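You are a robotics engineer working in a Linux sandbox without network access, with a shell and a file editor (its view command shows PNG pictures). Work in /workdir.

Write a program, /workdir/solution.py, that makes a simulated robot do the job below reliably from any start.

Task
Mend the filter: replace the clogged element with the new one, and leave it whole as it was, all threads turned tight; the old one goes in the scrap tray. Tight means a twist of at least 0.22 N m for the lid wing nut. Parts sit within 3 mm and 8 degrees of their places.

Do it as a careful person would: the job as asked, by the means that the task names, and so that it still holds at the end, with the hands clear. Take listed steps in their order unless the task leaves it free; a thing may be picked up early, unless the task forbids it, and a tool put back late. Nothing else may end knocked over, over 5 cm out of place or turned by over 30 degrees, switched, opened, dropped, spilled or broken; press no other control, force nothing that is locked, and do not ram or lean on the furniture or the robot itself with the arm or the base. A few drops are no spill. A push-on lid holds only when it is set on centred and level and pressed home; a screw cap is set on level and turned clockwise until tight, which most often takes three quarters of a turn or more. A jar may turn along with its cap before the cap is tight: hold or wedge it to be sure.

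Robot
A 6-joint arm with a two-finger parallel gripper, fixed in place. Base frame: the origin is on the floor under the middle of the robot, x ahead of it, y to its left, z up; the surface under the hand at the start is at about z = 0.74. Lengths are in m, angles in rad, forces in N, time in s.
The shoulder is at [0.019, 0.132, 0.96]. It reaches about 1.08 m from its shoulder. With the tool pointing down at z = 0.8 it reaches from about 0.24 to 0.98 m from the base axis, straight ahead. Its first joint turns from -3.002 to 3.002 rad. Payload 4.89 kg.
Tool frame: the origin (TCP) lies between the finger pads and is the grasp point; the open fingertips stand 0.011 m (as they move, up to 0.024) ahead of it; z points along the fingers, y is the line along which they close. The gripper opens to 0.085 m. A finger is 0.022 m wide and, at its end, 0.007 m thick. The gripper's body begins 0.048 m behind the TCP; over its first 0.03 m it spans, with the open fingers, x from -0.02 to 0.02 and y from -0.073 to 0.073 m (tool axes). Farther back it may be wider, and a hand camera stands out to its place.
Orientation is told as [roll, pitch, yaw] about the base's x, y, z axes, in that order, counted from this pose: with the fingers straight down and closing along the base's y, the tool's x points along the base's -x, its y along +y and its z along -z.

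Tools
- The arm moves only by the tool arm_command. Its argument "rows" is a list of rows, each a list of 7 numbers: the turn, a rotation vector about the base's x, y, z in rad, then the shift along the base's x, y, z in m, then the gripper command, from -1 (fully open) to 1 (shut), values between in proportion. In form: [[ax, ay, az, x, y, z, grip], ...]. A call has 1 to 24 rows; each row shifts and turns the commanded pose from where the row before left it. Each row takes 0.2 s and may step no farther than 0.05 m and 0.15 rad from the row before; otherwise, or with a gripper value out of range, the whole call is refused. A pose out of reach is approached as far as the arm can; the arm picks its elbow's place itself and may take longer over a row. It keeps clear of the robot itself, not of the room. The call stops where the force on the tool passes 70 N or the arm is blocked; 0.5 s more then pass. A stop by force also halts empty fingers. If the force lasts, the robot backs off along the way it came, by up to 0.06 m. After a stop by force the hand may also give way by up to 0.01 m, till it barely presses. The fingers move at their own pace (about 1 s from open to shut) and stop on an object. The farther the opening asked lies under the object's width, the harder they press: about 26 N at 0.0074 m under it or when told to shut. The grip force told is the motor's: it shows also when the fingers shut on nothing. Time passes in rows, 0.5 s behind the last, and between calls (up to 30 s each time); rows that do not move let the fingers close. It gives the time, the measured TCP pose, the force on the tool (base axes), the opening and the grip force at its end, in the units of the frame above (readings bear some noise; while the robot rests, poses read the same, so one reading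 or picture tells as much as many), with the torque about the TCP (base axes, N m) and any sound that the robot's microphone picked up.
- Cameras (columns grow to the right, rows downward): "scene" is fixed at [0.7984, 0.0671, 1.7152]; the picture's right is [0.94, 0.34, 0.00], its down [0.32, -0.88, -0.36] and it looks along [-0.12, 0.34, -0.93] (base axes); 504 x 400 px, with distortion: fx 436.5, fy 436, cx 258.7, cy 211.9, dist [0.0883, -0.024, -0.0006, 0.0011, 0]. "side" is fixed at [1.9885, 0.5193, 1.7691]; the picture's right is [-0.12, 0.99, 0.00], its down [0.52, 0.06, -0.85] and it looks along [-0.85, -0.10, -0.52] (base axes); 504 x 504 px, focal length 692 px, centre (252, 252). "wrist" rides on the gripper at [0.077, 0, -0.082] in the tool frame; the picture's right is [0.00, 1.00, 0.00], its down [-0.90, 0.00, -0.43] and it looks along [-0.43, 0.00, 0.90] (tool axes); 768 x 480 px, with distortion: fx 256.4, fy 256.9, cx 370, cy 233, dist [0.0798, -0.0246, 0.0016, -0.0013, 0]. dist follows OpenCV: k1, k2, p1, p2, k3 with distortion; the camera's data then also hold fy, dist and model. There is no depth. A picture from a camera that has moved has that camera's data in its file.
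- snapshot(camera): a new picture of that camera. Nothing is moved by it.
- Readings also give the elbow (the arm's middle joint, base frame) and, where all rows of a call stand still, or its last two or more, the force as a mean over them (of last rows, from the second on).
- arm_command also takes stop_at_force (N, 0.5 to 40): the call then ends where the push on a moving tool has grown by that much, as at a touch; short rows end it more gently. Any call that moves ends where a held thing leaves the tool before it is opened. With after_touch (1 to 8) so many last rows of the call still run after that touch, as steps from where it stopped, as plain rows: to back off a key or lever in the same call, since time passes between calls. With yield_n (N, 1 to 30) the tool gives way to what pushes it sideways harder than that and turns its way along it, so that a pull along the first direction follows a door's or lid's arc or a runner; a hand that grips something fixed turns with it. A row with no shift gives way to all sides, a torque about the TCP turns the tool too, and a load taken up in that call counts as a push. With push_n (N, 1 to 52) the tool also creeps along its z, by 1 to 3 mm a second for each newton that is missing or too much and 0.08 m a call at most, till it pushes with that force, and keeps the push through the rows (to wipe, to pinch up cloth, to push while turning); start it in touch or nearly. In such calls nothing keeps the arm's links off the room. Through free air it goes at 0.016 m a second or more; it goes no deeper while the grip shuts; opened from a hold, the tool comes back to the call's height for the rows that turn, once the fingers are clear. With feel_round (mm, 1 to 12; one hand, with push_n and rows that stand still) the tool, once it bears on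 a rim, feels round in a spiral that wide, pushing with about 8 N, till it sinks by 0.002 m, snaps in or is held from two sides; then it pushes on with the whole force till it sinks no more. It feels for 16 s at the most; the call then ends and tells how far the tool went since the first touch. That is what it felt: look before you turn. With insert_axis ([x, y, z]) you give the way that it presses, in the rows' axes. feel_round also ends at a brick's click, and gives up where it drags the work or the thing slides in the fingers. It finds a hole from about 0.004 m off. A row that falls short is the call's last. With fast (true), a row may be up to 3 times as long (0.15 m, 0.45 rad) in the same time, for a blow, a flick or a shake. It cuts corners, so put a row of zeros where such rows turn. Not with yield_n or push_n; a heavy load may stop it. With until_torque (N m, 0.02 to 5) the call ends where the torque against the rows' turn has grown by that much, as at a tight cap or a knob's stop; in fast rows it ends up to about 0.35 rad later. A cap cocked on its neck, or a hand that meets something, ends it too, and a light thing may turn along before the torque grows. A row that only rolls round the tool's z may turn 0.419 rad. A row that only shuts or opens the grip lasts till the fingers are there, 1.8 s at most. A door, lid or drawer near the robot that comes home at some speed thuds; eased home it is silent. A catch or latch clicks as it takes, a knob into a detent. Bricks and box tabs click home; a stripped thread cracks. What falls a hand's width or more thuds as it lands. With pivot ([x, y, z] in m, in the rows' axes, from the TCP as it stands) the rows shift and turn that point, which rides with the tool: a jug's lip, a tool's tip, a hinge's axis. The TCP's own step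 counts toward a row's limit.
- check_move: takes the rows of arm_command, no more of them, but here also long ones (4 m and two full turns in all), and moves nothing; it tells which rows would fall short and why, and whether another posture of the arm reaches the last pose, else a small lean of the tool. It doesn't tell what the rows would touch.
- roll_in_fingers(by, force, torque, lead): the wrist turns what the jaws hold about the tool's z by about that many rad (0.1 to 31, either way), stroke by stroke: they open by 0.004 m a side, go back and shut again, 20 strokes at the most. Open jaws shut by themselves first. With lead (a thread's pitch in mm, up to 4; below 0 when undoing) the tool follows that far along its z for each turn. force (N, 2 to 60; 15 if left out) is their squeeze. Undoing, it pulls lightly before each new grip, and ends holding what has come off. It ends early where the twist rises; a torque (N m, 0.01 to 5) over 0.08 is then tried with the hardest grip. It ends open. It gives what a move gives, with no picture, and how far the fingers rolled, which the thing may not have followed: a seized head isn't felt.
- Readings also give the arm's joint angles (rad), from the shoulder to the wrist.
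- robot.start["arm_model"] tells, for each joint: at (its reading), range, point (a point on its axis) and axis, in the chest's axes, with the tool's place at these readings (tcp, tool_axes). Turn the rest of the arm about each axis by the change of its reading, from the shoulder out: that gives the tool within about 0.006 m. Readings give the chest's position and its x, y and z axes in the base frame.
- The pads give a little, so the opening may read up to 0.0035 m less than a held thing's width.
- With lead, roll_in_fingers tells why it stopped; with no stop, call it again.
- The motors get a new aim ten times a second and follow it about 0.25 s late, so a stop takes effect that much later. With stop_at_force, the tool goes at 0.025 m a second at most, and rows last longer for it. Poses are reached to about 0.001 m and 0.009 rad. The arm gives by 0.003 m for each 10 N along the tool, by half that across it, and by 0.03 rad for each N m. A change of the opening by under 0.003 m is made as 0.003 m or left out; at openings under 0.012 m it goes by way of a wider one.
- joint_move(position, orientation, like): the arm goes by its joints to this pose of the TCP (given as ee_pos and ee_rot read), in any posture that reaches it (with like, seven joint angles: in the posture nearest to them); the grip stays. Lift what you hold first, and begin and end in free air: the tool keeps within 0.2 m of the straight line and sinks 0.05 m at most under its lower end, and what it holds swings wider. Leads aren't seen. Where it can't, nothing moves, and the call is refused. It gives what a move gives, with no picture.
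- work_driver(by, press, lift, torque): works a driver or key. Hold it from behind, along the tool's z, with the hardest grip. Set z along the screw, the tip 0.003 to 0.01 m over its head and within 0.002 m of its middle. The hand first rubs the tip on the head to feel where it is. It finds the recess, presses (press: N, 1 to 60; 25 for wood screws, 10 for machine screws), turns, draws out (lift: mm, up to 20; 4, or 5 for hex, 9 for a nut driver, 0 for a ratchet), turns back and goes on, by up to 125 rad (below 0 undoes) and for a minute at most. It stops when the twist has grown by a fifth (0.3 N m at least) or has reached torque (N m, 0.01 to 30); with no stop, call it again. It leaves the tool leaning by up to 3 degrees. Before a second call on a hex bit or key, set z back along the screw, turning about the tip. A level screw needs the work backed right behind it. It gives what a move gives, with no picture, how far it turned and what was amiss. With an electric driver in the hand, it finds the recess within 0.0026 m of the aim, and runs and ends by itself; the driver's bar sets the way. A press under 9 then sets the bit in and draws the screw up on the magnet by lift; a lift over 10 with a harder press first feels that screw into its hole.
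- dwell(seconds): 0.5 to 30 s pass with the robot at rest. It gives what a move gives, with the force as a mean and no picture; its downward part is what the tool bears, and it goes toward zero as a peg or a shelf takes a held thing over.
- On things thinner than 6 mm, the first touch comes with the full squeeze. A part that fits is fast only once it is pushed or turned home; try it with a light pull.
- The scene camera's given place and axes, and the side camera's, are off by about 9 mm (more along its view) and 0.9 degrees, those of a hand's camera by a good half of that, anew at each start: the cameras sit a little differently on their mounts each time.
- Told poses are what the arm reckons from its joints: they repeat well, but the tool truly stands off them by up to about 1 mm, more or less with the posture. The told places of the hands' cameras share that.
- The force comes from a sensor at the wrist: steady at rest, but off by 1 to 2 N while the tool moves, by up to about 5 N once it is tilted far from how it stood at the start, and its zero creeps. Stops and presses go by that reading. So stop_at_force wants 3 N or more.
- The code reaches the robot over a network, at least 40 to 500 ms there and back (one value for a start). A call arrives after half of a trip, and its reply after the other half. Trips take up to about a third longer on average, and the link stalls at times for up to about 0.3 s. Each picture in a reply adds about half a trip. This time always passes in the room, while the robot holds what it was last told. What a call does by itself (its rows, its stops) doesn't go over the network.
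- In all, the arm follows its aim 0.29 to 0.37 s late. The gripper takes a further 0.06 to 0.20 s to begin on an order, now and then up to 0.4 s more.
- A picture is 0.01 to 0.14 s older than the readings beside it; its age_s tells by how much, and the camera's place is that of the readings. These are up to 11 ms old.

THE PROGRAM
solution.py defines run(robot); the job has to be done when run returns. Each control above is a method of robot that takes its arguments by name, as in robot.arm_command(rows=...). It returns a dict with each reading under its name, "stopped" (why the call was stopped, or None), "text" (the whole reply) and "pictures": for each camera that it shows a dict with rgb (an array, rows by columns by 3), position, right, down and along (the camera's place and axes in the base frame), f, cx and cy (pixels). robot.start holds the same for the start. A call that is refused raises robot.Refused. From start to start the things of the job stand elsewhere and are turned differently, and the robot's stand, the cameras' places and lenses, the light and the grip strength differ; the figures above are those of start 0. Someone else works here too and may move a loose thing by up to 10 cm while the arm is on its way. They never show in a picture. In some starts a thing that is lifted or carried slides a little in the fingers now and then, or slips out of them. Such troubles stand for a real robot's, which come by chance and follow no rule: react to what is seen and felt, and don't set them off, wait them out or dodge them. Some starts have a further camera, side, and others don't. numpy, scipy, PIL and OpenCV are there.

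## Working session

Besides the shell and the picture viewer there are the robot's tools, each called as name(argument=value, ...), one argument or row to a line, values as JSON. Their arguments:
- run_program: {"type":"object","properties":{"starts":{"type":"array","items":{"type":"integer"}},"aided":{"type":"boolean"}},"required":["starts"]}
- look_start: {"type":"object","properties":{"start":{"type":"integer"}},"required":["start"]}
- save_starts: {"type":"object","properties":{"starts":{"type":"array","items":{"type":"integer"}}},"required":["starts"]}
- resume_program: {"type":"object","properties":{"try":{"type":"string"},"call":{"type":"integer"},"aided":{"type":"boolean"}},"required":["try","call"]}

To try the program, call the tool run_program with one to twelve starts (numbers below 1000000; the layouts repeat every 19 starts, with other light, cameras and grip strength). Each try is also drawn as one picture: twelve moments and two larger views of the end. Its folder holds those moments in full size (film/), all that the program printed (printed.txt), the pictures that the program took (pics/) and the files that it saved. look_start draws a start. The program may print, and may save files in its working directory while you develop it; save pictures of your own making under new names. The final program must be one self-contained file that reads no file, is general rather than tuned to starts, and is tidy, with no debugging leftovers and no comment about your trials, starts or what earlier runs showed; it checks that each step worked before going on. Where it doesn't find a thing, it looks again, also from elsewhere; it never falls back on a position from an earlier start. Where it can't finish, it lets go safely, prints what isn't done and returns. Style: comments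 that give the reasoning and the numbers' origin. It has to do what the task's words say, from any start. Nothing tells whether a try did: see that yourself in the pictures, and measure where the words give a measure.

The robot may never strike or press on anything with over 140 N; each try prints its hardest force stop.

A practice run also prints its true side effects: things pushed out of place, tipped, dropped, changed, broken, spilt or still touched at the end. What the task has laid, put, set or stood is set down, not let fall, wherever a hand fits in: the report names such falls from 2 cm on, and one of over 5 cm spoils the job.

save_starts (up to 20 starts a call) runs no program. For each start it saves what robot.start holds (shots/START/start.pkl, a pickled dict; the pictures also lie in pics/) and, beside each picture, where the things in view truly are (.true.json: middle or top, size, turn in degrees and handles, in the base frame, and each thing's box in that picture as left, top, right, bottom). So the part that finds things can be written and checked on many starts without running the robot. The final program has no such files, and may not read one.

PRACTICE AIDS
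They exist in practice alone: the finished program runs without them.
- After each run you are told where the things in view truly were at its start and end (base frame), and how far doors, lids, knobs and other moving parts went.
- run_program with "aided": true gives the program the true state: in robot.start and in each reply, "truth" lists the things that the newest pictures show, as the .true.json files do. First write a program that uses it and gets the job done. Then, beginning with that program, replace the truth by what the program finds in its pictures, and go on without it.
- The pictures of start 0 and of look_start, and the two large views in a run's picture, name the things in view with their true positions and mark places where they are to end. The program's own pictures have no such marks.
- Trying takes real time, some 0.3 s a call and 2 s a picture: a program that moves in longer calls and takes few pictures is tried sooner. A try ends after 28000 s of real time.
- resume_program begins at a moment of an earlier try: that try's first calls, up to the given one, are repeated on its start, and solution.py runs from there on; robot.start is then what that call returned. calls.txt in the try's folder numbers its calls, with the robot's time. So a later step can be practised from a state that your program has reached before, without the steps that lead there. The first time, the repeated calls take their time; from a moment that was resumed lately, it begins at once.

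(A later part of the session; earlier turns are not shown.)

View /workdir/c.png

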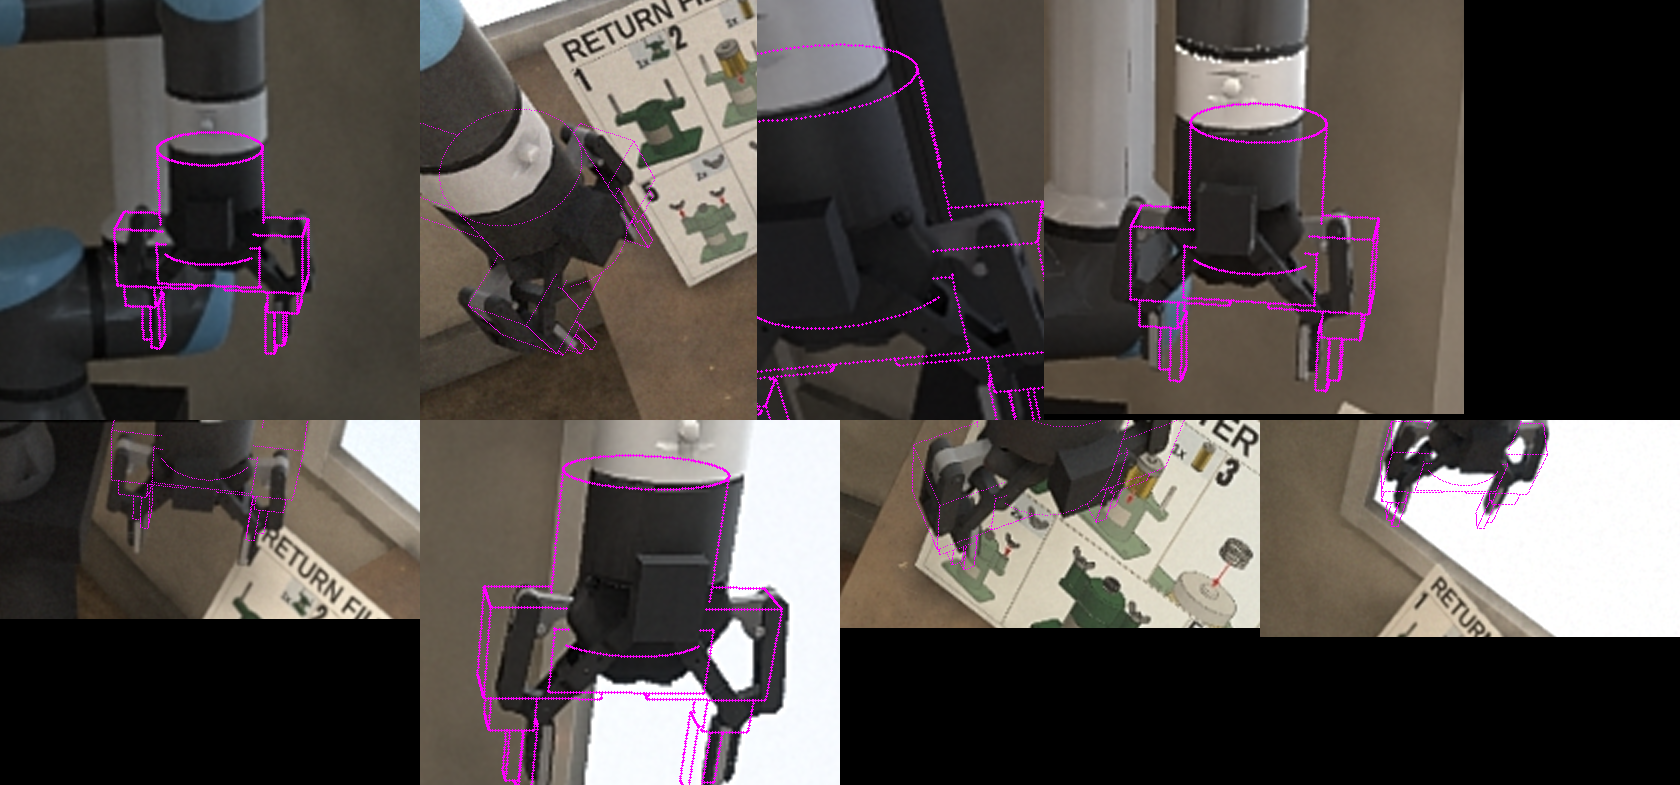

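```bash
cd /workdir; ls; wc -l src/*.py; cat src/a_geometry.py src/b_shapes.py
```

```text
aided.py
aided2.py
c.png
c2.png
crop.py
dev
exp.py
lib.py
m1.png
m2.png
pics
runs
shots
solution.py
src
start0
tab.py
tr.py
  151 src/a_geometry.py
   52 src/b_shapes.py
  101 src/c_views.py
   69 src/d_fit.py
  104 src/e_paint.py
  148 src/f_search.py
  625 total
import itertools
from typing import NamedTuple

import cv2
import numpy as np
from scipy import ndimage
from scipy.optimize import least_squares
from scipy.spatial.transform import Rotation

PI = np.pi
MM = 0.001
X, Y, Z = np.eye(3)


# ----------------------------------------------------------------------------- geometry

def pose(at=(0, 0, 0), turn=(0, 0, 0)):
    """A 4x4 pose from a position and a rotation vector."""
    T = np.eye(4)
    T[:3, :3], T[:3, 3] = Rotation.from_rotvec(turn).as_matrix(), at
    return T


def carry(T, points):
    return np.asarray(points) @ T[:3, :3].T + T[:3, 3]


def inverse(T):
    return np.linalg.inv(T)


def shifted(T, by):
    return pose(by) @ T


def turned(T, turn, about=None):
    """T turned by a rotation vector of the base frame about a point (its own origin if none)."""
    about = T[:3, 3] if about is None else np.asarray(about)
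    return pose(about, turn) @ pose(-about) @ T


def turn_between(A, B):
    return Rotation.from_matrix(B[:3, :3] @ A[:3, :3].T).as_rotvec()


def heading(v):
    return np.arctan2(v[1], v[0])


def wrap(angle, period=2 * PI):
    return (angle + period / 2) % period - period / 2


def length(v):
    return np.linalg.norm(v, axis=-1)


def unit(v):
    return v / (length(v)[..., None] + 1e-12)


class Solid(NamedTuple):
    """A box, or a cylinder about its own z. Everything in the room is built of these."""
    frame: np.ndarray
    half: np.ndarray
    round: bool
    paint: str
    sharp: bool     # whether its edges are true enough to be measured in pictures


def box(x, y, z, paint='', sharp=True, turn=(0, 0, 0)):
    """A box from its (low, high) ranges in mm."""
    low, high = np.array([x, y, z], float).T * MM
    return Solid(pose((low + high) / 2, turn), abs(high - low) / 2, False, paint, sharp)


def cylinder(radius, z, paint='', sharp=True, x=0, y=0):
    """An upright cylinder from its radius and its (low, high) range in mm."""
    return box((x - radius, x + radius), (y - radius, y + radius), z, paint, sharp)._replace(round=True)


def placed(T, solids):
    return [s._replace(frame=T @ s.frame) for s in solids]


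def cast(solids, origin, rays):
    """For each unit ray from origin: how far it runs to the first solid, and which one (-1: none)."""
    depth, index = np.full(len(rays), np.inf), np.full(len(rays), -1)
    for i, s in enumerate(solids):
        middle = s.frame[:3, 3] - origin
        gap = middle @ middle - s.half @ s.half
        some = np.flatnonzero(rays @ middle >= np.sqrt(gap)) if gap > 0 else np.arange(len(rays))
        o, d = -middle @ s.frame[:3, :3], rays[some] @ s.frame[:3, :3] + 1e-12
        a, b = (-s.half - o) / d, (s.half - o) / d
        near, far = np.minimum(a, b).max(1), np.maximum(a, b).min(1)
        if s.round:
            a, b = d[:, 0] ** 2 + d[:, 1] ** 2, d[:, :2] @ o[:2]
            root = np.sqrt(np.maximum(b * b - a * (o[:2] @ o[:2] - s.half[0] ** 2), 0))
            near, far = np.maximum(near, (-b - root) / a), np.minimum(far, (root - b) / a)
        hit = (near < far) & (near > 0) & (near < depth[some])
        depth[some[hit]], index[some[hit]] = near[hit], i
    return depth, index


def distance(solids, points):
    """Each point's distance from the nearest solid, below 0 inside it."""
    best = np.full(np.shape(points)[:-1], 1.0)
    for s in solids:
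        q = (points - s.frame[:3, 3]) @ s.frame[:3, :3]
        if s.round:
            q = np.stack([np.hypot(q[..., 0], q[..., 1]), q[..., 2]], -1)
        q = abs(q) - s.half[-q.shape[-1]:]
        best = np.minimum(best, length(np.maximum(q, 0)) + np.minimum(q.max(-1), 0))
    return best


def edges(solid, step, eye=None):
    """Points along a solid's edges and their tangents; with eye, a cylinder's two outlines too."""
    def along(half):
        n = max(1, round(2 * half / step))
        return ((np.arange(n) + 0.5) / n * 2 - 1)[:, None] * half

    h, points, tangents = solid.half, [], []
    if solid.round:
        a = along(PI * h[0]) / h[0]
        for side in (1, -1) if h[2] > 0.3 * MM else (1,):
            points.append(h[0] * (np.cos(a) * X + np.sin(a) * Y) + side * h[2] * Z)
            tangents.append(np.cos(a) * Y - np.sin(a) * X)
        o = np.zeros(3) if eye is None else carry(inverse(solid.frame), eye)
        if length(o[:2]) > h[0] and h[2] > step:
            for a in heading(o) + np.array([1, -1]) * np.arccos(h[0] / length(o[:2])):
                points.append(h[0] * (np.cos(a) * X + np.sin(a) * Y) + along(h[2]) * Z)
                tangents.append(np.broadcast_to(Z, points[-1].shape))
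    else:
        for (u, v, w), i, j in itertools.product([(X, Y, Z), (Y, Z, X), (Z, X, Y)], (1, -1), (1, -1)):
            points.append(along(h @ u) * u + h * (i * v + j * w))
            tangents.append(np.broadcast_to(u, points[-1].shape))
    return carry(solid.frame, np.vstack(points)), np.vstack(tangents) @ solid.frame[:3, :3].T


def skin(solids, step):
    """Points all over the solids' surfaces, at most step apart, for reckoning clearance."""
    points = []
    for s in solids:
        grid = [np.linspace(-1, 1, int(np.ceil(2 * h / step)) + 1) for h in s.half]
        q = np.array(list(itertools.product(*grid)))
        q = q[abs(q).max(1) == 1]
        if s.round:
            q[:, :2] = unit(q[:, :2]) * abs(q[:, :2]).max(1, keepdims=True)
        points.append(carry(s.frame, q * s.half))
    return np.vstack(points)


# ----------------------------------------------------------------------------- shapes

BOTH = (1, -1)
HOUSING = [
    box((-65, 65), (-45, 45), (0, 10), 'green'),
    cylinder(31.5, (10, 90), 'green'),
    cylinder(34, (90, 100), 'green'),
    cylinder(27.5, (100, 100.1), 'any'),
    box((-12, 12), (-53, 53), (28, 52), 'any', False),
    *[cylinder(3.7, (10, 10.1), 'any', x=55 * i, y=35 * j) for i in BOTH for j in BOTH],
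    *[box((32 * i, 69 * i), (-11, 11), (88, 100), 'green') for i in BOTH],
    *[cylinder(3, (100, 150.5), 'any', x=58 * i) for i in BOTH]]
LID = [
    cylinder(34, (0, 33), 'green'),
    cylinder(31, (33, 38.3), 'green'),
    cylinder(20, (38, 43), 'green', False),
    cylinder(13.1, (46, 56), 'any'),
    *[cylinder(10.5, (2, 36), 'green', x=58 * i) for i in BOTH],
    *[cylinder(4.5, (36, 36.1), 'any', x=58 * i) for i in BOTH],
    *[box((33 * i, 49 * i), (-4, 4), (4, 32), 'green') for i in BOTH]]
NUT = [
    cylinder(8, (0, 10.2), 'steel'),
    cylinder(4.4, (10.2, 10.3), 'any'),
    *[box((7 * i, 15 * i), (-1.8, 1.8), (3, 14), 'steel', False) for i in BOTH],
    *[box((13 * i, 19.5 * i), (-1.8, 1.8), (12, 21), 'steel') for i in BOTH]]
SPRING = [cylinder(10.6, (0, 13), 'steel'), cylinder(8, (13, 13.1), 'any')]


def element(pleats, caps):
    return [cylinder(24.7, (94, 108), caps), cylinder(6.5, (108, 111.5), caps),
            cylinder(24, (4, 94), pleats), cylinder(24.7, (0, 4), caps)]


TRAY = [box((-75, 75), (-65, 65), (0, 4), 'red', False),
        *[box((72 * i, 75 * i), (-65, 65), (0, 35), 'red') for i in BOTH],
        *[box((-75, 75), (62 * i, 65 * i), (0, 35), 'red') for i in BOTH]]


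def tip_reach(width):
    return np.interp(width, (0, 0.02, 0.05, 0.07, 0.085), (0.024, 0.0235, 0.020, 0.016, 0.011))


def fingers(width):
    w, tip = width / 2 / MM, tip_reach(width) / MM
    return [s for i in BOTH for s in (
        box((-11, 11), (w * i, (w + 7) * i), (tip - 38, tip)),
        box((-8, 8), ((w + 7) * i, (w + 14) * i), (tip - 38, tip - 6)),
        box((-14, 14), ((w + 2) * i, (w + 26) * i), (tip - 55, tip - 36)),
        box((-20, 20), (min(w, 12) * i, (w * 0.4 + 56) * i), (-90, tip - 55)))] + [
        box((-22, 22), (-40, 40), (-80, -48)), cylinder(40, (-150, -72))]
```

```bash
cd /workdir; cat src/c_views.py src/d_fit.py
```

```text
# ----------------------------------------------------------------------------- pictures

class View:
    """One picture with its camera. mount is the camera's offset from where it is told to be."""

    def __init__(self, picture, mount=None, hand=()):
        self.rgb = np.asarray(picture['rgb'])[..., :3]
        self.size = np.array(self.rgb.shape[1::-1])
        axes = np.array([picture[k] for k in ('right', 'down', 'along')]).T
        self.told = pose(picture['position'], Rotation.from_matrix(axes).as_rotvec())
        self.mount = np.eye(4) if mount is None else mount
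        self.hand = list(hand)
        self.focal = np.array([picture['f'], picture.get('fy', picture['f'])])
        # The told centre counts from the picture's corner, array indices from the first pixel's middle.
        self.centre = np.array([picture['cx'], picture['cy']]) - 0.5
        self.dist = np.array(picture.get('dist', np.zeros(5)), float)

    @property
    def frame(self):
        return self.told @ self.mount

    @property
    def eye(self):
        return self.frame[:3, 3]

    def project(self, points):
        """Pixel positions; points behind or far beside the camera land well outside the picture."""
        q = carry(inverse(self.frame), points)
        x, y = np.moveaxis(q[..., :2] / np.maximum(q[..., 2:], 1e-6), -1, 0)
        k1, k2, p1, p2, k3 = self.dist
        r2 = np.minimum(x * x + y * y, 3.2)     # the lens polynomial folds back beyond the corners
        radial = 1 + r2 * (k1 + r2 * (k2 + r2 * k3))
        bent = np.stack([x * radial + 2 * p1 * x * y + p2 * (r2 + 2 * x * x),
                         y * radial + 2 * p2 * x * y + p1 * (r2 + 2 * y * y)], -1)
        uv = np.clip(bent * self.focal + self.centre, -5000, 5000)
        return np.where((q[..., 2:] > 0.01) & (x * x + y * y < 9)[..., None], uv, -5000)

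    def bearings(self, uv):
        """Unit rays through pixels, in the camera's own axes."""
        bent = ((uv - self.centre) / self.focal).reshape(-1, 1, 2)
        flat = cv2.undistortPoints(bent, np.eye(3), self.dist).reshape(-1, 2)
        return unit(np.c_[flat, np.ones(len(flat))])

    def rays(self, uv):
        return self.bearings(uv) @ self.frame[:3, :3].T

    def inside(self, uv, margin=0):
        return ((uv >= margin) & (uv <= self.size - 1 - margin)).all(-1)

    def sees(self, points, solids=(), margin=0):
        """Which points are in the picture and hidden neither by the hand nor by the solids."""
        reach = points - self.eye
        depth, _ = cast(self.hand + list(solids), self.eye, unit(reach))
        return self.inside(self.project(points), margin) & (depth > length(reach) - 1.0 * MM)


def sample(image, uv):
    """The image's values at an array of pixel positions, rows by columns by 2."""
    return cv2.remap(image, uv.astype(np.float32), None, cv2.INTER_LINEAR, borderMode=cv2.BORDER_REPLICATE)


def calibrate(views):
    """Finds the wrist camera's true place on the hand, and a cloud of points on the things in view.

    The told place is off by some 5 mm and half a degree, and the nuts need better than 1 mm. The
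    arm's poses are exact, so the true place is the one with which the two rays to each feature
    seen in two pictures meet.
    """
    sift = cv2.SIFT_create(contrastThreshold=0.015, enable_precise_upscale=True)
    features = []
    for view in views:
        keys, codes = sift.detectAndCompute(cv2.cvtColor(view.rgb, cv2.COLOR_RGB2GRAY), None)
        small = [i for i, k in enumerate(keys) if k.size < 12]      # large blobs have no exact middle
        features.append((view.bearings(np.array([keys[i].pt for i in small])), codes[small]))
    pairs = [(i, j, features[i][0][a.queryIdx], features[j][0][a.trainIdx])
             for i, j in itertools.combinations(range(len(views)), 2)
             for a, b in cv2.BFMatcher().knnMatch(features[i][1], features[j][1], k=2)
             if a.distance < 0.75 * b.distance]
    i, j, first, second = map(np.array, zip(*pairs))
    told = np.array([view.told for view in views])

    def meet(x):
        frames = told @ pose(x[:3], x[3:])
        a, b = (np.einsum('nij,nj->ni', frames[k, :3, :3], d) for k, d in ((i, first), (j, second)))
        base, normal = frames[j, :3, 3] - frames[i, :3, 3], np.cross(a, b)
        sine = length(normal) + 1e-9
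        s, t = ((np.cross(base, d) * normal).sum(1) / sine ** 2 for d in (b, a))
        miss = (base * normal).sum(1) / sine / (np.hypot(s, t) + 1e-9) * views[0].focal[0]
        sound = (np.minimum(s, t) > 0.05) & (s < 2) & (sine > 0.05)
        return miss, frames[i, :3, 3] + a * s[:, None], sound, sine

    # Features on the fingers stay at the same pixel; they and plain mismatches are left out.
    x = np.zeros(6)
    miss, _, sound, _ = meet(x)
    keep = sound & (abs(miss) < 12) & (length(first - second) > 0.02)
    for scale in (3, 1, 0.4):
        x = least_squares(lambda x: meet(x)[0][keep], x, loss='cauchy', f_scale=scale, x_scale=0.01).x
    miss, points, _, sine = meet(x)
    return pose(x[:3], x[3:]), points[keep & (abs(miss) < 0.5) & (sine > 0.15)]


def contrast_image(view):
    """Brightness and two colour differences, scaled so that exposure doesn't matter."""
    rgb = cv2.GaussianBlur(view.rgb.astype(np.float32), (0, 0), 0.6)
    mix = np.array([[0.3, 0.5, 0.2], [1, -1, 0], [0.4, 0.4, -0.8]], np.float32)
    return rgb @ mix.T / np.float32(np.median(rgb) + 20)


def edge_profiles(view, solids, others, reach):
    """For the solids' visible edge points: how strong an edge the picture has at each offset across.

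    Gives the points, each one's change of offset (px) for a metre's motion, the offsets and strengths.
    """
    scale = length(solids[0].frame[:3, 3] - view.eye) / view.focal[0]
    found = [edges(s, 3 * scale, view.eye) for s in solids if s.sharp]
    points, tangents = (np.vstack(x) for x in zip(*found))
    seen = view.sees(points, list(solids) + list(others), margin=3)
    points, tangents = points[seen], tangents[seen]
    offsets = np.arange(-reach, reach + 0.1, 0.5)
    if not len(points):
        return points, points, offsets, np.zeros((0, len(offsets)))
    uv = view.project(points)
    motion = np.stack([(view.project(points + 1e-4 * axis) - uv) / 1e-4 for axis in (X, Y, Z)], -1)
    along = unit(np.einsum('nij,nj->ni', motion, tangents))
    across = along[:, ::-1] * (1, -1)
    if not hasattr(view, 'contrast'):
        view.contrast = contrast_image(view)
    line = uv[:, None] + across[:, None] * np.arange(-reach - 0.5, reach + 0.6, 0.5)[:, None]
    values = sum(sample(view.contrast, line + k * along[:, None]) for k in (-1.2, 0, 1.2)) / 3
    return points, np.einsum('ni,nij->nj', across, motion), offsets, length(values[:, 2:] - values[:, :-2])


def fit_edges(shape, T, views, others, slack, axes=np.eye(3), reach=6):
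    """Moves a shape from the pose T till its edges lie on those in the pictures.

    slack is how far it may be off: three shifts (m) and three turns (rad), along the given axes.
    Gives the pose and the share of its visible edges that the pictures bear out.
    """
    slack, origin, total = np.array(slack, float), T[:3, 3], np.zeros(6)
    for spreads in ((reach / 2, reach / 3), (reach / 4, 1.2), (1.0, 0.7)):
        rows, peaks, places = [], [], []
        for view in views:
            points, push, offsets, strength = edge_profiles(view, placed(T, shape), others, reach)
            rows.append(np.c_[push @ axes, np.cross(points - origin, push) @ axes])
            # Each ridge of a profile is a candidate, placed by a parabola through its three samples.
            left, middle, right = strength[:, :-2], strength[:, 1:-1], strength[:, 2:]
            ridge = (middle > left) & (middle >= right)
            peaks.append(ridge * middle ** 2 / (middle ** 2 + EDGE_STEP ** 2))
            places.append(offsets[1:-1] + ridge * 0.25 * (right - left) / (abs(2 * middle - left - right) + 1e-9))
        J, peaks, places = np.vstack(rows), np.vstack(peaks), np.vstack(places)
        if len(J) < 10:
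            return T, 0.0
        step = np.zeros(6)
        for spread in np.repeat(spreads, 4):
            weight = peaks * np.exp(-0.5 * ((places - (J @ step)[:, None]) / spread) ** 2)
            support = weight.max(1)
            weight /= weight.sum(1, keepdims=True) + 0.3
            # Neighbouring points share their errors, so about eight count as one.
            trust = weight.sum(1) / (8 * spread ** 2)
            pull = (weight * places).sum(1) / (8 * spread ** 2)
            step = np.linalg.solve(J.T * trust @ J + np.diag(slack ** -2), J.T @ pull - total / slack ** 2)
        total += step
        T = shifted(turned(T, axes @ step[3:], origin), axes @ step[:3])
        origin = origin + axes @ step[:3]
    return T, float(support.mean())


EDGE_STEP = 0.06
```

```bash
cd /workdir; cat src/e_paint.py src/f_search.py
```

```text
def ramp(x, low, high):
    return np.clip((x - low) / (high - low), 0, 1)


def paint_maps(view):
    """How much each pixel looks like each paint, from 0 to 1.

    Colours are log ratios counted from the brown of bench and floor, which takes out the light's
    colour and strength. From there green lies at a = -0.4, red at a = +0.55, yellow at b = -0.75,
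    bare steel at a = -0.17, b = +0.17, and the clogged pleats at a quarter of the brightness.
    """
    if not hasattr(view, 'paints'):
        r, g, b = np.moveaxis(np.log(cv2.GaussianBlur(view.rgb.astype(np.float32), (0, 0), 0.8) + 6), -1, 0)
        a, b, light = r - g, b - g, (r + g + b) / 3
        brown = (abs(a - 0.2) < 0.15) & (abs(b + 0.25) < 0.2) & (light > np.median(light) - 0.5)
        a, b, light = (x - np.median(x[brown] if brown.any() else x) for x in (a, b, light))
        green = ramp(-a, 0.15, 0.28) * ramp(-a - b, 0.12, 0.25)
        view.paints = {
            'green': green,
            'red': ramp(a + b, 0.25, 0.45) * ramp(light, -1.5, -1.1),
            'yellow': ramp(-b, 0.25, 0.45) * (1 - green),
            'steel': ramp(b - a, 0.10, 0.25) * ramp(b, 0.04, 0.12) * (1 - green),
            'dark': ramp(-light, 0.7, 1.05) * (1 - green),
            'glare': ramp(view.rgb.min(-1).astype(np.float32), 225, 245)}
    return view.paints


def plane_grid(centre, radius, cell, z):
    steps = np.arange(-radius, radius + cell / 2, cell)
    x, y = np.meshgrid(centre[0] + steps, centre[1] + steps)
    return np.stack([x, y, np.full_like(x, z)], -1)


def seen_cells(view, grid, solids=()):
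    return view.sees(grid.reshape(-1, 3), solids, margin=4).reshape(grid.shape[:2])


class Bench:
    """A map of the bench top: how far each place is from the edge, and from things or glare.

    The floor beside the bench has the same colour, so colour only tells where nothing stands. That
    a cell is on the bench at all is told by its grain looking the same from several places.
    """
    CELL, RADIUS = 2.5 * MM, 0.5

    def __init__(self, views, centre, z):
        self.z, self.grid = z, plane_grid(centre, self.RADIUS, self.CELL, z)
        grains, plain, glare = [], False, 0
        for view in views:
            uv, seen = view.project(self.grid), seen_cells(view, self.grid)
            brown = seen & (sample(sum(paint_maps(view).values()), uv) < 0.5)
            light = sample(np.log(cv2.GaussianBlur(view.rgb.mean(-1, dtype=np.float32), (0, 0), 0.7) + 6), uv)
            grain = ndimage.gaussian_filter(light, 0.6) - ndimage.gaussian_filter(light, 1.5)
            # Only the sign counts, so that one strong edge can't outvote the grain.
            grains.append(np.sign(grain) * ndimage.binary_erosion(brown, iterations=2))
            plain, glare = plain | brown, glare + seen * sample(paint_maps(view)['glare'], uv)
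        power = sum(g * g for g in grains)
        alike, most = (ndimage.gaussian_filter(x ** 2 - power, 6) for x in (sum(grains), sum(map(abs, grains))))
        alike /= most + 2
        patches, _ = ndimage.label(ndimage.binary_opening(plain & (alike > 0.13), iterations=5))
        largest = patches == np.bincount(patches[patches > 0], minlength=2).argmax()
        top = np.zeros(plain.shape, np.uint8)
        if largest.any():
            cv2.fillConvexPoly(top, cv2.convexHull(np.argwhere(largest)[:, ::-1].astype(np.int32)), 1)
        # The smoothing lets the bench seem up to 15 mm larger than it is.
        self.inland = ndimage.distance_transform_edt(np.pad(top, 1))[1:-1, 1:-1] * self.CELL - 15 * MM
        taken = ndimage.binary_opening(~plain | (alike < 0.06) | (glare > 0.3 * len(views)))
        self.room = ndimage.distance_transform_edt(~taken) * self.CELL

    def at(self, layer, points):
        cells = (np.asarray(points)[..., 1::-1] - self.grid[0, 0, 1::-1]) / self.CELL
        return ndimage.map_coordinates(layer, cells.reshape(-1, 2).T, order=1).reshape(cells.shape[:-1])


def find_leaflet(cloud, centre, z):
    """The leaflet, which leans on its stand behind the filter, as solids; none if there isn't one.

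    Its print gives most of the cloud's points above the bench, all in one steep plane. The sheet is
    A3 (420 by 297 mm); where its ends weren't seen, it is taken to reach as far as it could.
    """
    points = cloud[(cloud[:, 2] > z + 0.02) & (length(cloud - centre) < 0.65)]
    on = np.zeros(len(points), bool)
    for trio in np.random.default_rng(0).integers(max(len(points), 1), size=(400 * (len(points) > 30), 3)):
        a, b, c = points[trio]
        normal = unit(np.cross(b - a, c - a))
        near = abs((points - a) @ normal) < 3 * MM
        if 0.1 < abs(normal[2]) < 0.8 and near.sum() > on.sum():
            on = near
    if on.sum() < 30:
        return []
    middle = points[on].mean(0)
    normal = np.linalg.svd(points[on] - middle, full_matrices=False)[2][2]
    normal *= np.sign(normal[2])
    right = unit(np.cross(Z, normal))
    up = np.cross(normal, right)
    sheet = pose(middle - up * (middle[2] - z) / up[2])
    sheet[:3, :3] = np.c_[right, up, normal]
    low, high = np.percentile((points[on] - middle) @ right, (1, 99)) / MM
    span = (min(low - 15, high - 410), max(high + 15, low + 410))
    foot = pose(sheet[:3, 3], heading(right) * Z)
    return (placed(sheet, [box(span, (0, 300), (-12, 0), sharp=False)])
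            + placed(foot, [box(span, (0, 195), (0, 20), sharp=False), box(span, (120, 195), (0, 220), sharp=False)]))


# ----------------------------------------------------------------------------- finding things

class Kind(NamedTuple):
    """A kind of part. Its origin is the middle of its underside, z its axis."""
    name: str
    shape: list
    height: float
    radius: float       # half its greatest width
    period: float       # it looks the same after this turn about its axis; 0 if it is round
    side: float = 0     # the height of its axis when it lies on its side; 0 if it can't

    def middle(self, T):
        return carry(T, Z * self.height / 2)

    def rests(self):
        """Its poses at rest, in a frame on the support under its middle."""
        poses = [pose(turn=a * Z) for a in np.arange(0, self.period or 0.1, PI / 12)]
        if self.side:
            lying = pose(self.side * Z, PI / 2 * X) @ pose(-self.height / 2 * Z)
            poses += [pose(turn=a * Z) @ lying for a in np.arange(0, 2 * PI, PI / 12)]
        return poses


def pixel_grid(low, high, stride):
    return np.stack(np.meshgrid(*(np.arange(a, b, stride) for a, b in zip(low, high))), -1).astype(float)


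def clue_maps(view, shape, others):
    """The picture's maps of a shape's paints, less what the hand and known things account for."""
    paints = {s.paint for s in shape} - {'any'}
    known = view.hand + list(others)
    uv = pixel_grid((0.5, 0.5), view.size, 2)
    _, index = cast(known, view.eye, view.rays(uv.reshape(-1, 2)))
    alike = np.array([s.paint in paints | {'any', ''} for s in known] + [False])[index].reshape(uv.shape[:2])
    free = ~cv2.resize(ndimage.binary_dilation(alike).astype(np.uint8), tuple(view.size)).astype(bool)
    return {paint: paint_maps(view)[paint] * free for paint in paints}, free


def match(view, clues, solids, play=0):
    """How well the solids' paints agree with the picture, at the best shift of up to play metres.

    The score is the mean of the right paint inside their outline, less that in a band around it.
    Gives the score and the pixel shift.
    """
    corners = view.project(skin(solids, 1.0))
    extent = np.ptp(corners, axis=0).max()
    if extent > 900 or not view.inside(corners.mean(0)):
        return -1, np.zeros(2)
    stride = max(1.0, extent / 50)
    band = max(2, round(0.1 * extent / stride))
    low, high = corners.min(0) - band * stride, corners.max(0) + band * stride
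    uv = pixel_grid(low, high, stride)
    index = cast(solids, view.eye, view.rays(uv.reshape(-1, 2)))[1].reshape(uv.shape[:2])
    painted = np.array([s.paint for s in solids] + ['any'])[index]
    around = ndimage.binary_dilation(index >= 0, iterations=band) & (index < 0)
    cells = int(play * view.focal[0] / length(solids[0].frame[:3, 3] - view.eye) / stride)
    wide = uv[0, 0] + stride * (pixel_grid((0, 0), np.add(uv.shape[1::-1], 2 * cells), 1) - cells)
    score = 0
    for paint, clue in clues.items():
        weights = (painted == paint) / ((painted != 'any').sum() + 1) - around / (around.sum() + 1)
        seen = sample(clue, wide) * view.inside(wide)
        score = score + cv2.matchTemplate(seen.astype(np.float32), weights.astype(np.float32), cv2.TM_CCORR)
    _, best, _, at = cv2.minMaxLoc(score)
    return best, (np.array(at) - cells) * stride


RESTING = (10 * MM, 10 * MM, 0.3 * MM, 0.002, 0.002, 0.3)


def blobs(views, clues, paint, size, centre, radius, z):
    """The middles of the clearest spots of a paint, about size in radius, on the level z."""
    cell = max(size / 6, 2 * MM)
    grid = plane_grid(centre, radius + size, cell, z)
    sums, counts = 0, 0.5
    for view, (maps, free) in zip(views, clues):
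        uv = view.project(grid)
        seen = view.inside(uv) * sample(free.astype(np.float32), uv)
        sums, counts = sums + seen * sample(maps[paint], uv), counts + seen
    spot = np.subtract(*(ndimage.gaussian_filter(sums / counts, s * size / cell) for s in (0.4, 1.1)))
    peaks = (spot == ndimage.maximum_filter(spot, int(size / cell) | 1)) & (spot > 0.02)
    peaks &= length(grid[..., :2] - centre[:2]) < radius
    return grid[peaks][np.argsort(-spot[peaks])[:6]]


def search(kind, views, others, centre, radius, z):
    """Poses in which the pictures show a part resting at the height z near centre, the best first.

    Each comes with its colour score and the share of its edges that are borne out.
    """
    size = max(kind.radius, kind.height / 2)
    clues = [clue_maps(view, kind.shape, others) for view in views]
    seeds = []
    for paint in sorted(clues[0][0]):
        level = max((s for s in kind.shape if s.paint == paint), key=lambda s: s.half.prod()).frame[2, 3]
        for seed in blobs(views, clues, paint, kind.radius, centre, radius, z + level):
            if all(length((seed - other)[:2]) > kind.radius for other, _ in seeds):
                seeds.append((seed, paint))
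    guesses = []
    for seed, paint in seeds:
        # The picture that shows the spot most plainly proposes the pose.
        patch = plane_grid(seed, kind.radius / 2, kind.radius / 8, seed[2])
        plain = [(view.inside(view.project(patch)) * sample(maps[paint], view.project(patch))).mean()
                 * view.inside(view.project(seed), 40) / length(view.eye - seed) ** 0.5
                 for view, (maps, _) in zip(views, clues)]
        view, maps, tries = views[np.argmax(plain)], clues[np.argmax(plain)][0], []
        for rest in kind.rests():
            T = pose((*seed[:2], z)) @ rest
            score, shift = match(view, maps, placed(T, kind.shape), size)
            middle = kind.middle(T)
            ray = view.rays(view.project(middle) + shift)[0]
            tries.append((score, shifted(T, view.eye + ray * (middle[2] - view.eye[2]) / ray[2] - middle)))
        tries.sort(key=lambda t: -t[0])
        guesses += [t for t in tries if upright(t[1])][:1] + [t for t in tries if not upright(t[1])][:2]

    def judge(T):
        good = [k for k, view in enumerate(views) if view.sees(kind.middle(T)[None], others, 10)[0]]
        scores = [match(views[k], clues[k][0], placed(T, kind.shape), size / 8)[0] for k in good]
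        return sum(scores) / max(len(good), 1), [views[k] for k in good]

    found = []
    for T in sorted((T for score, T in guesses if score > 0.1), key=lambda T: -judge(T)[0])[:5]:
        if judge(T)[1]:
            T, support = fit_edges(kind.shape, T, judge(T)[1], others, RESTING)
            found.append((T, judge(T)[0], support))
    return sorted(found, key=lambda f: -f[1] - f[2])


def upright(T):
    return T[2, 2] > np.cos(0.3)


def stack(*layers):
    return [s for T, shape in layers for s in placed(T, shape)]


STUDS = [pose((58 * MM * i, 0, 136 * MM)) for i in BOTH]
LID_SEAT = pose(100 * MM * Z)
KINDS = dict(
    closed=Kind('closed filter', HOUSING + placed(LID_SEAT, LID), 158 * MM, 70 * MM, PI),
    housing=Kind('housing', HOUSING, 150 * MM, 70 * MM, PI),
    lid=Kind('lid', LID, 58 * MM, 69 * MM, PI),
    nut=Kind('wing nut', NUT, 21 * MM, 20 * MM, PI, 8.3 * MM),
    spring=Kind('spring', SPRING, 13 * MM, 10.6 * MM, 0, 10.6 * MM),
    old=Kind('clogged element', element('dark', 'any'), 112 * MM, 24.7 * MM, 0, 24.7 * MM),
    new=Kind('new element', element('yellow', 'steel'), 112 * MM, 24.7 * MM, 0, 24.7 * MM),
    tray=Kind('scrap tray', TRAY, 35 * MM, 75 * MM, PI))
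```

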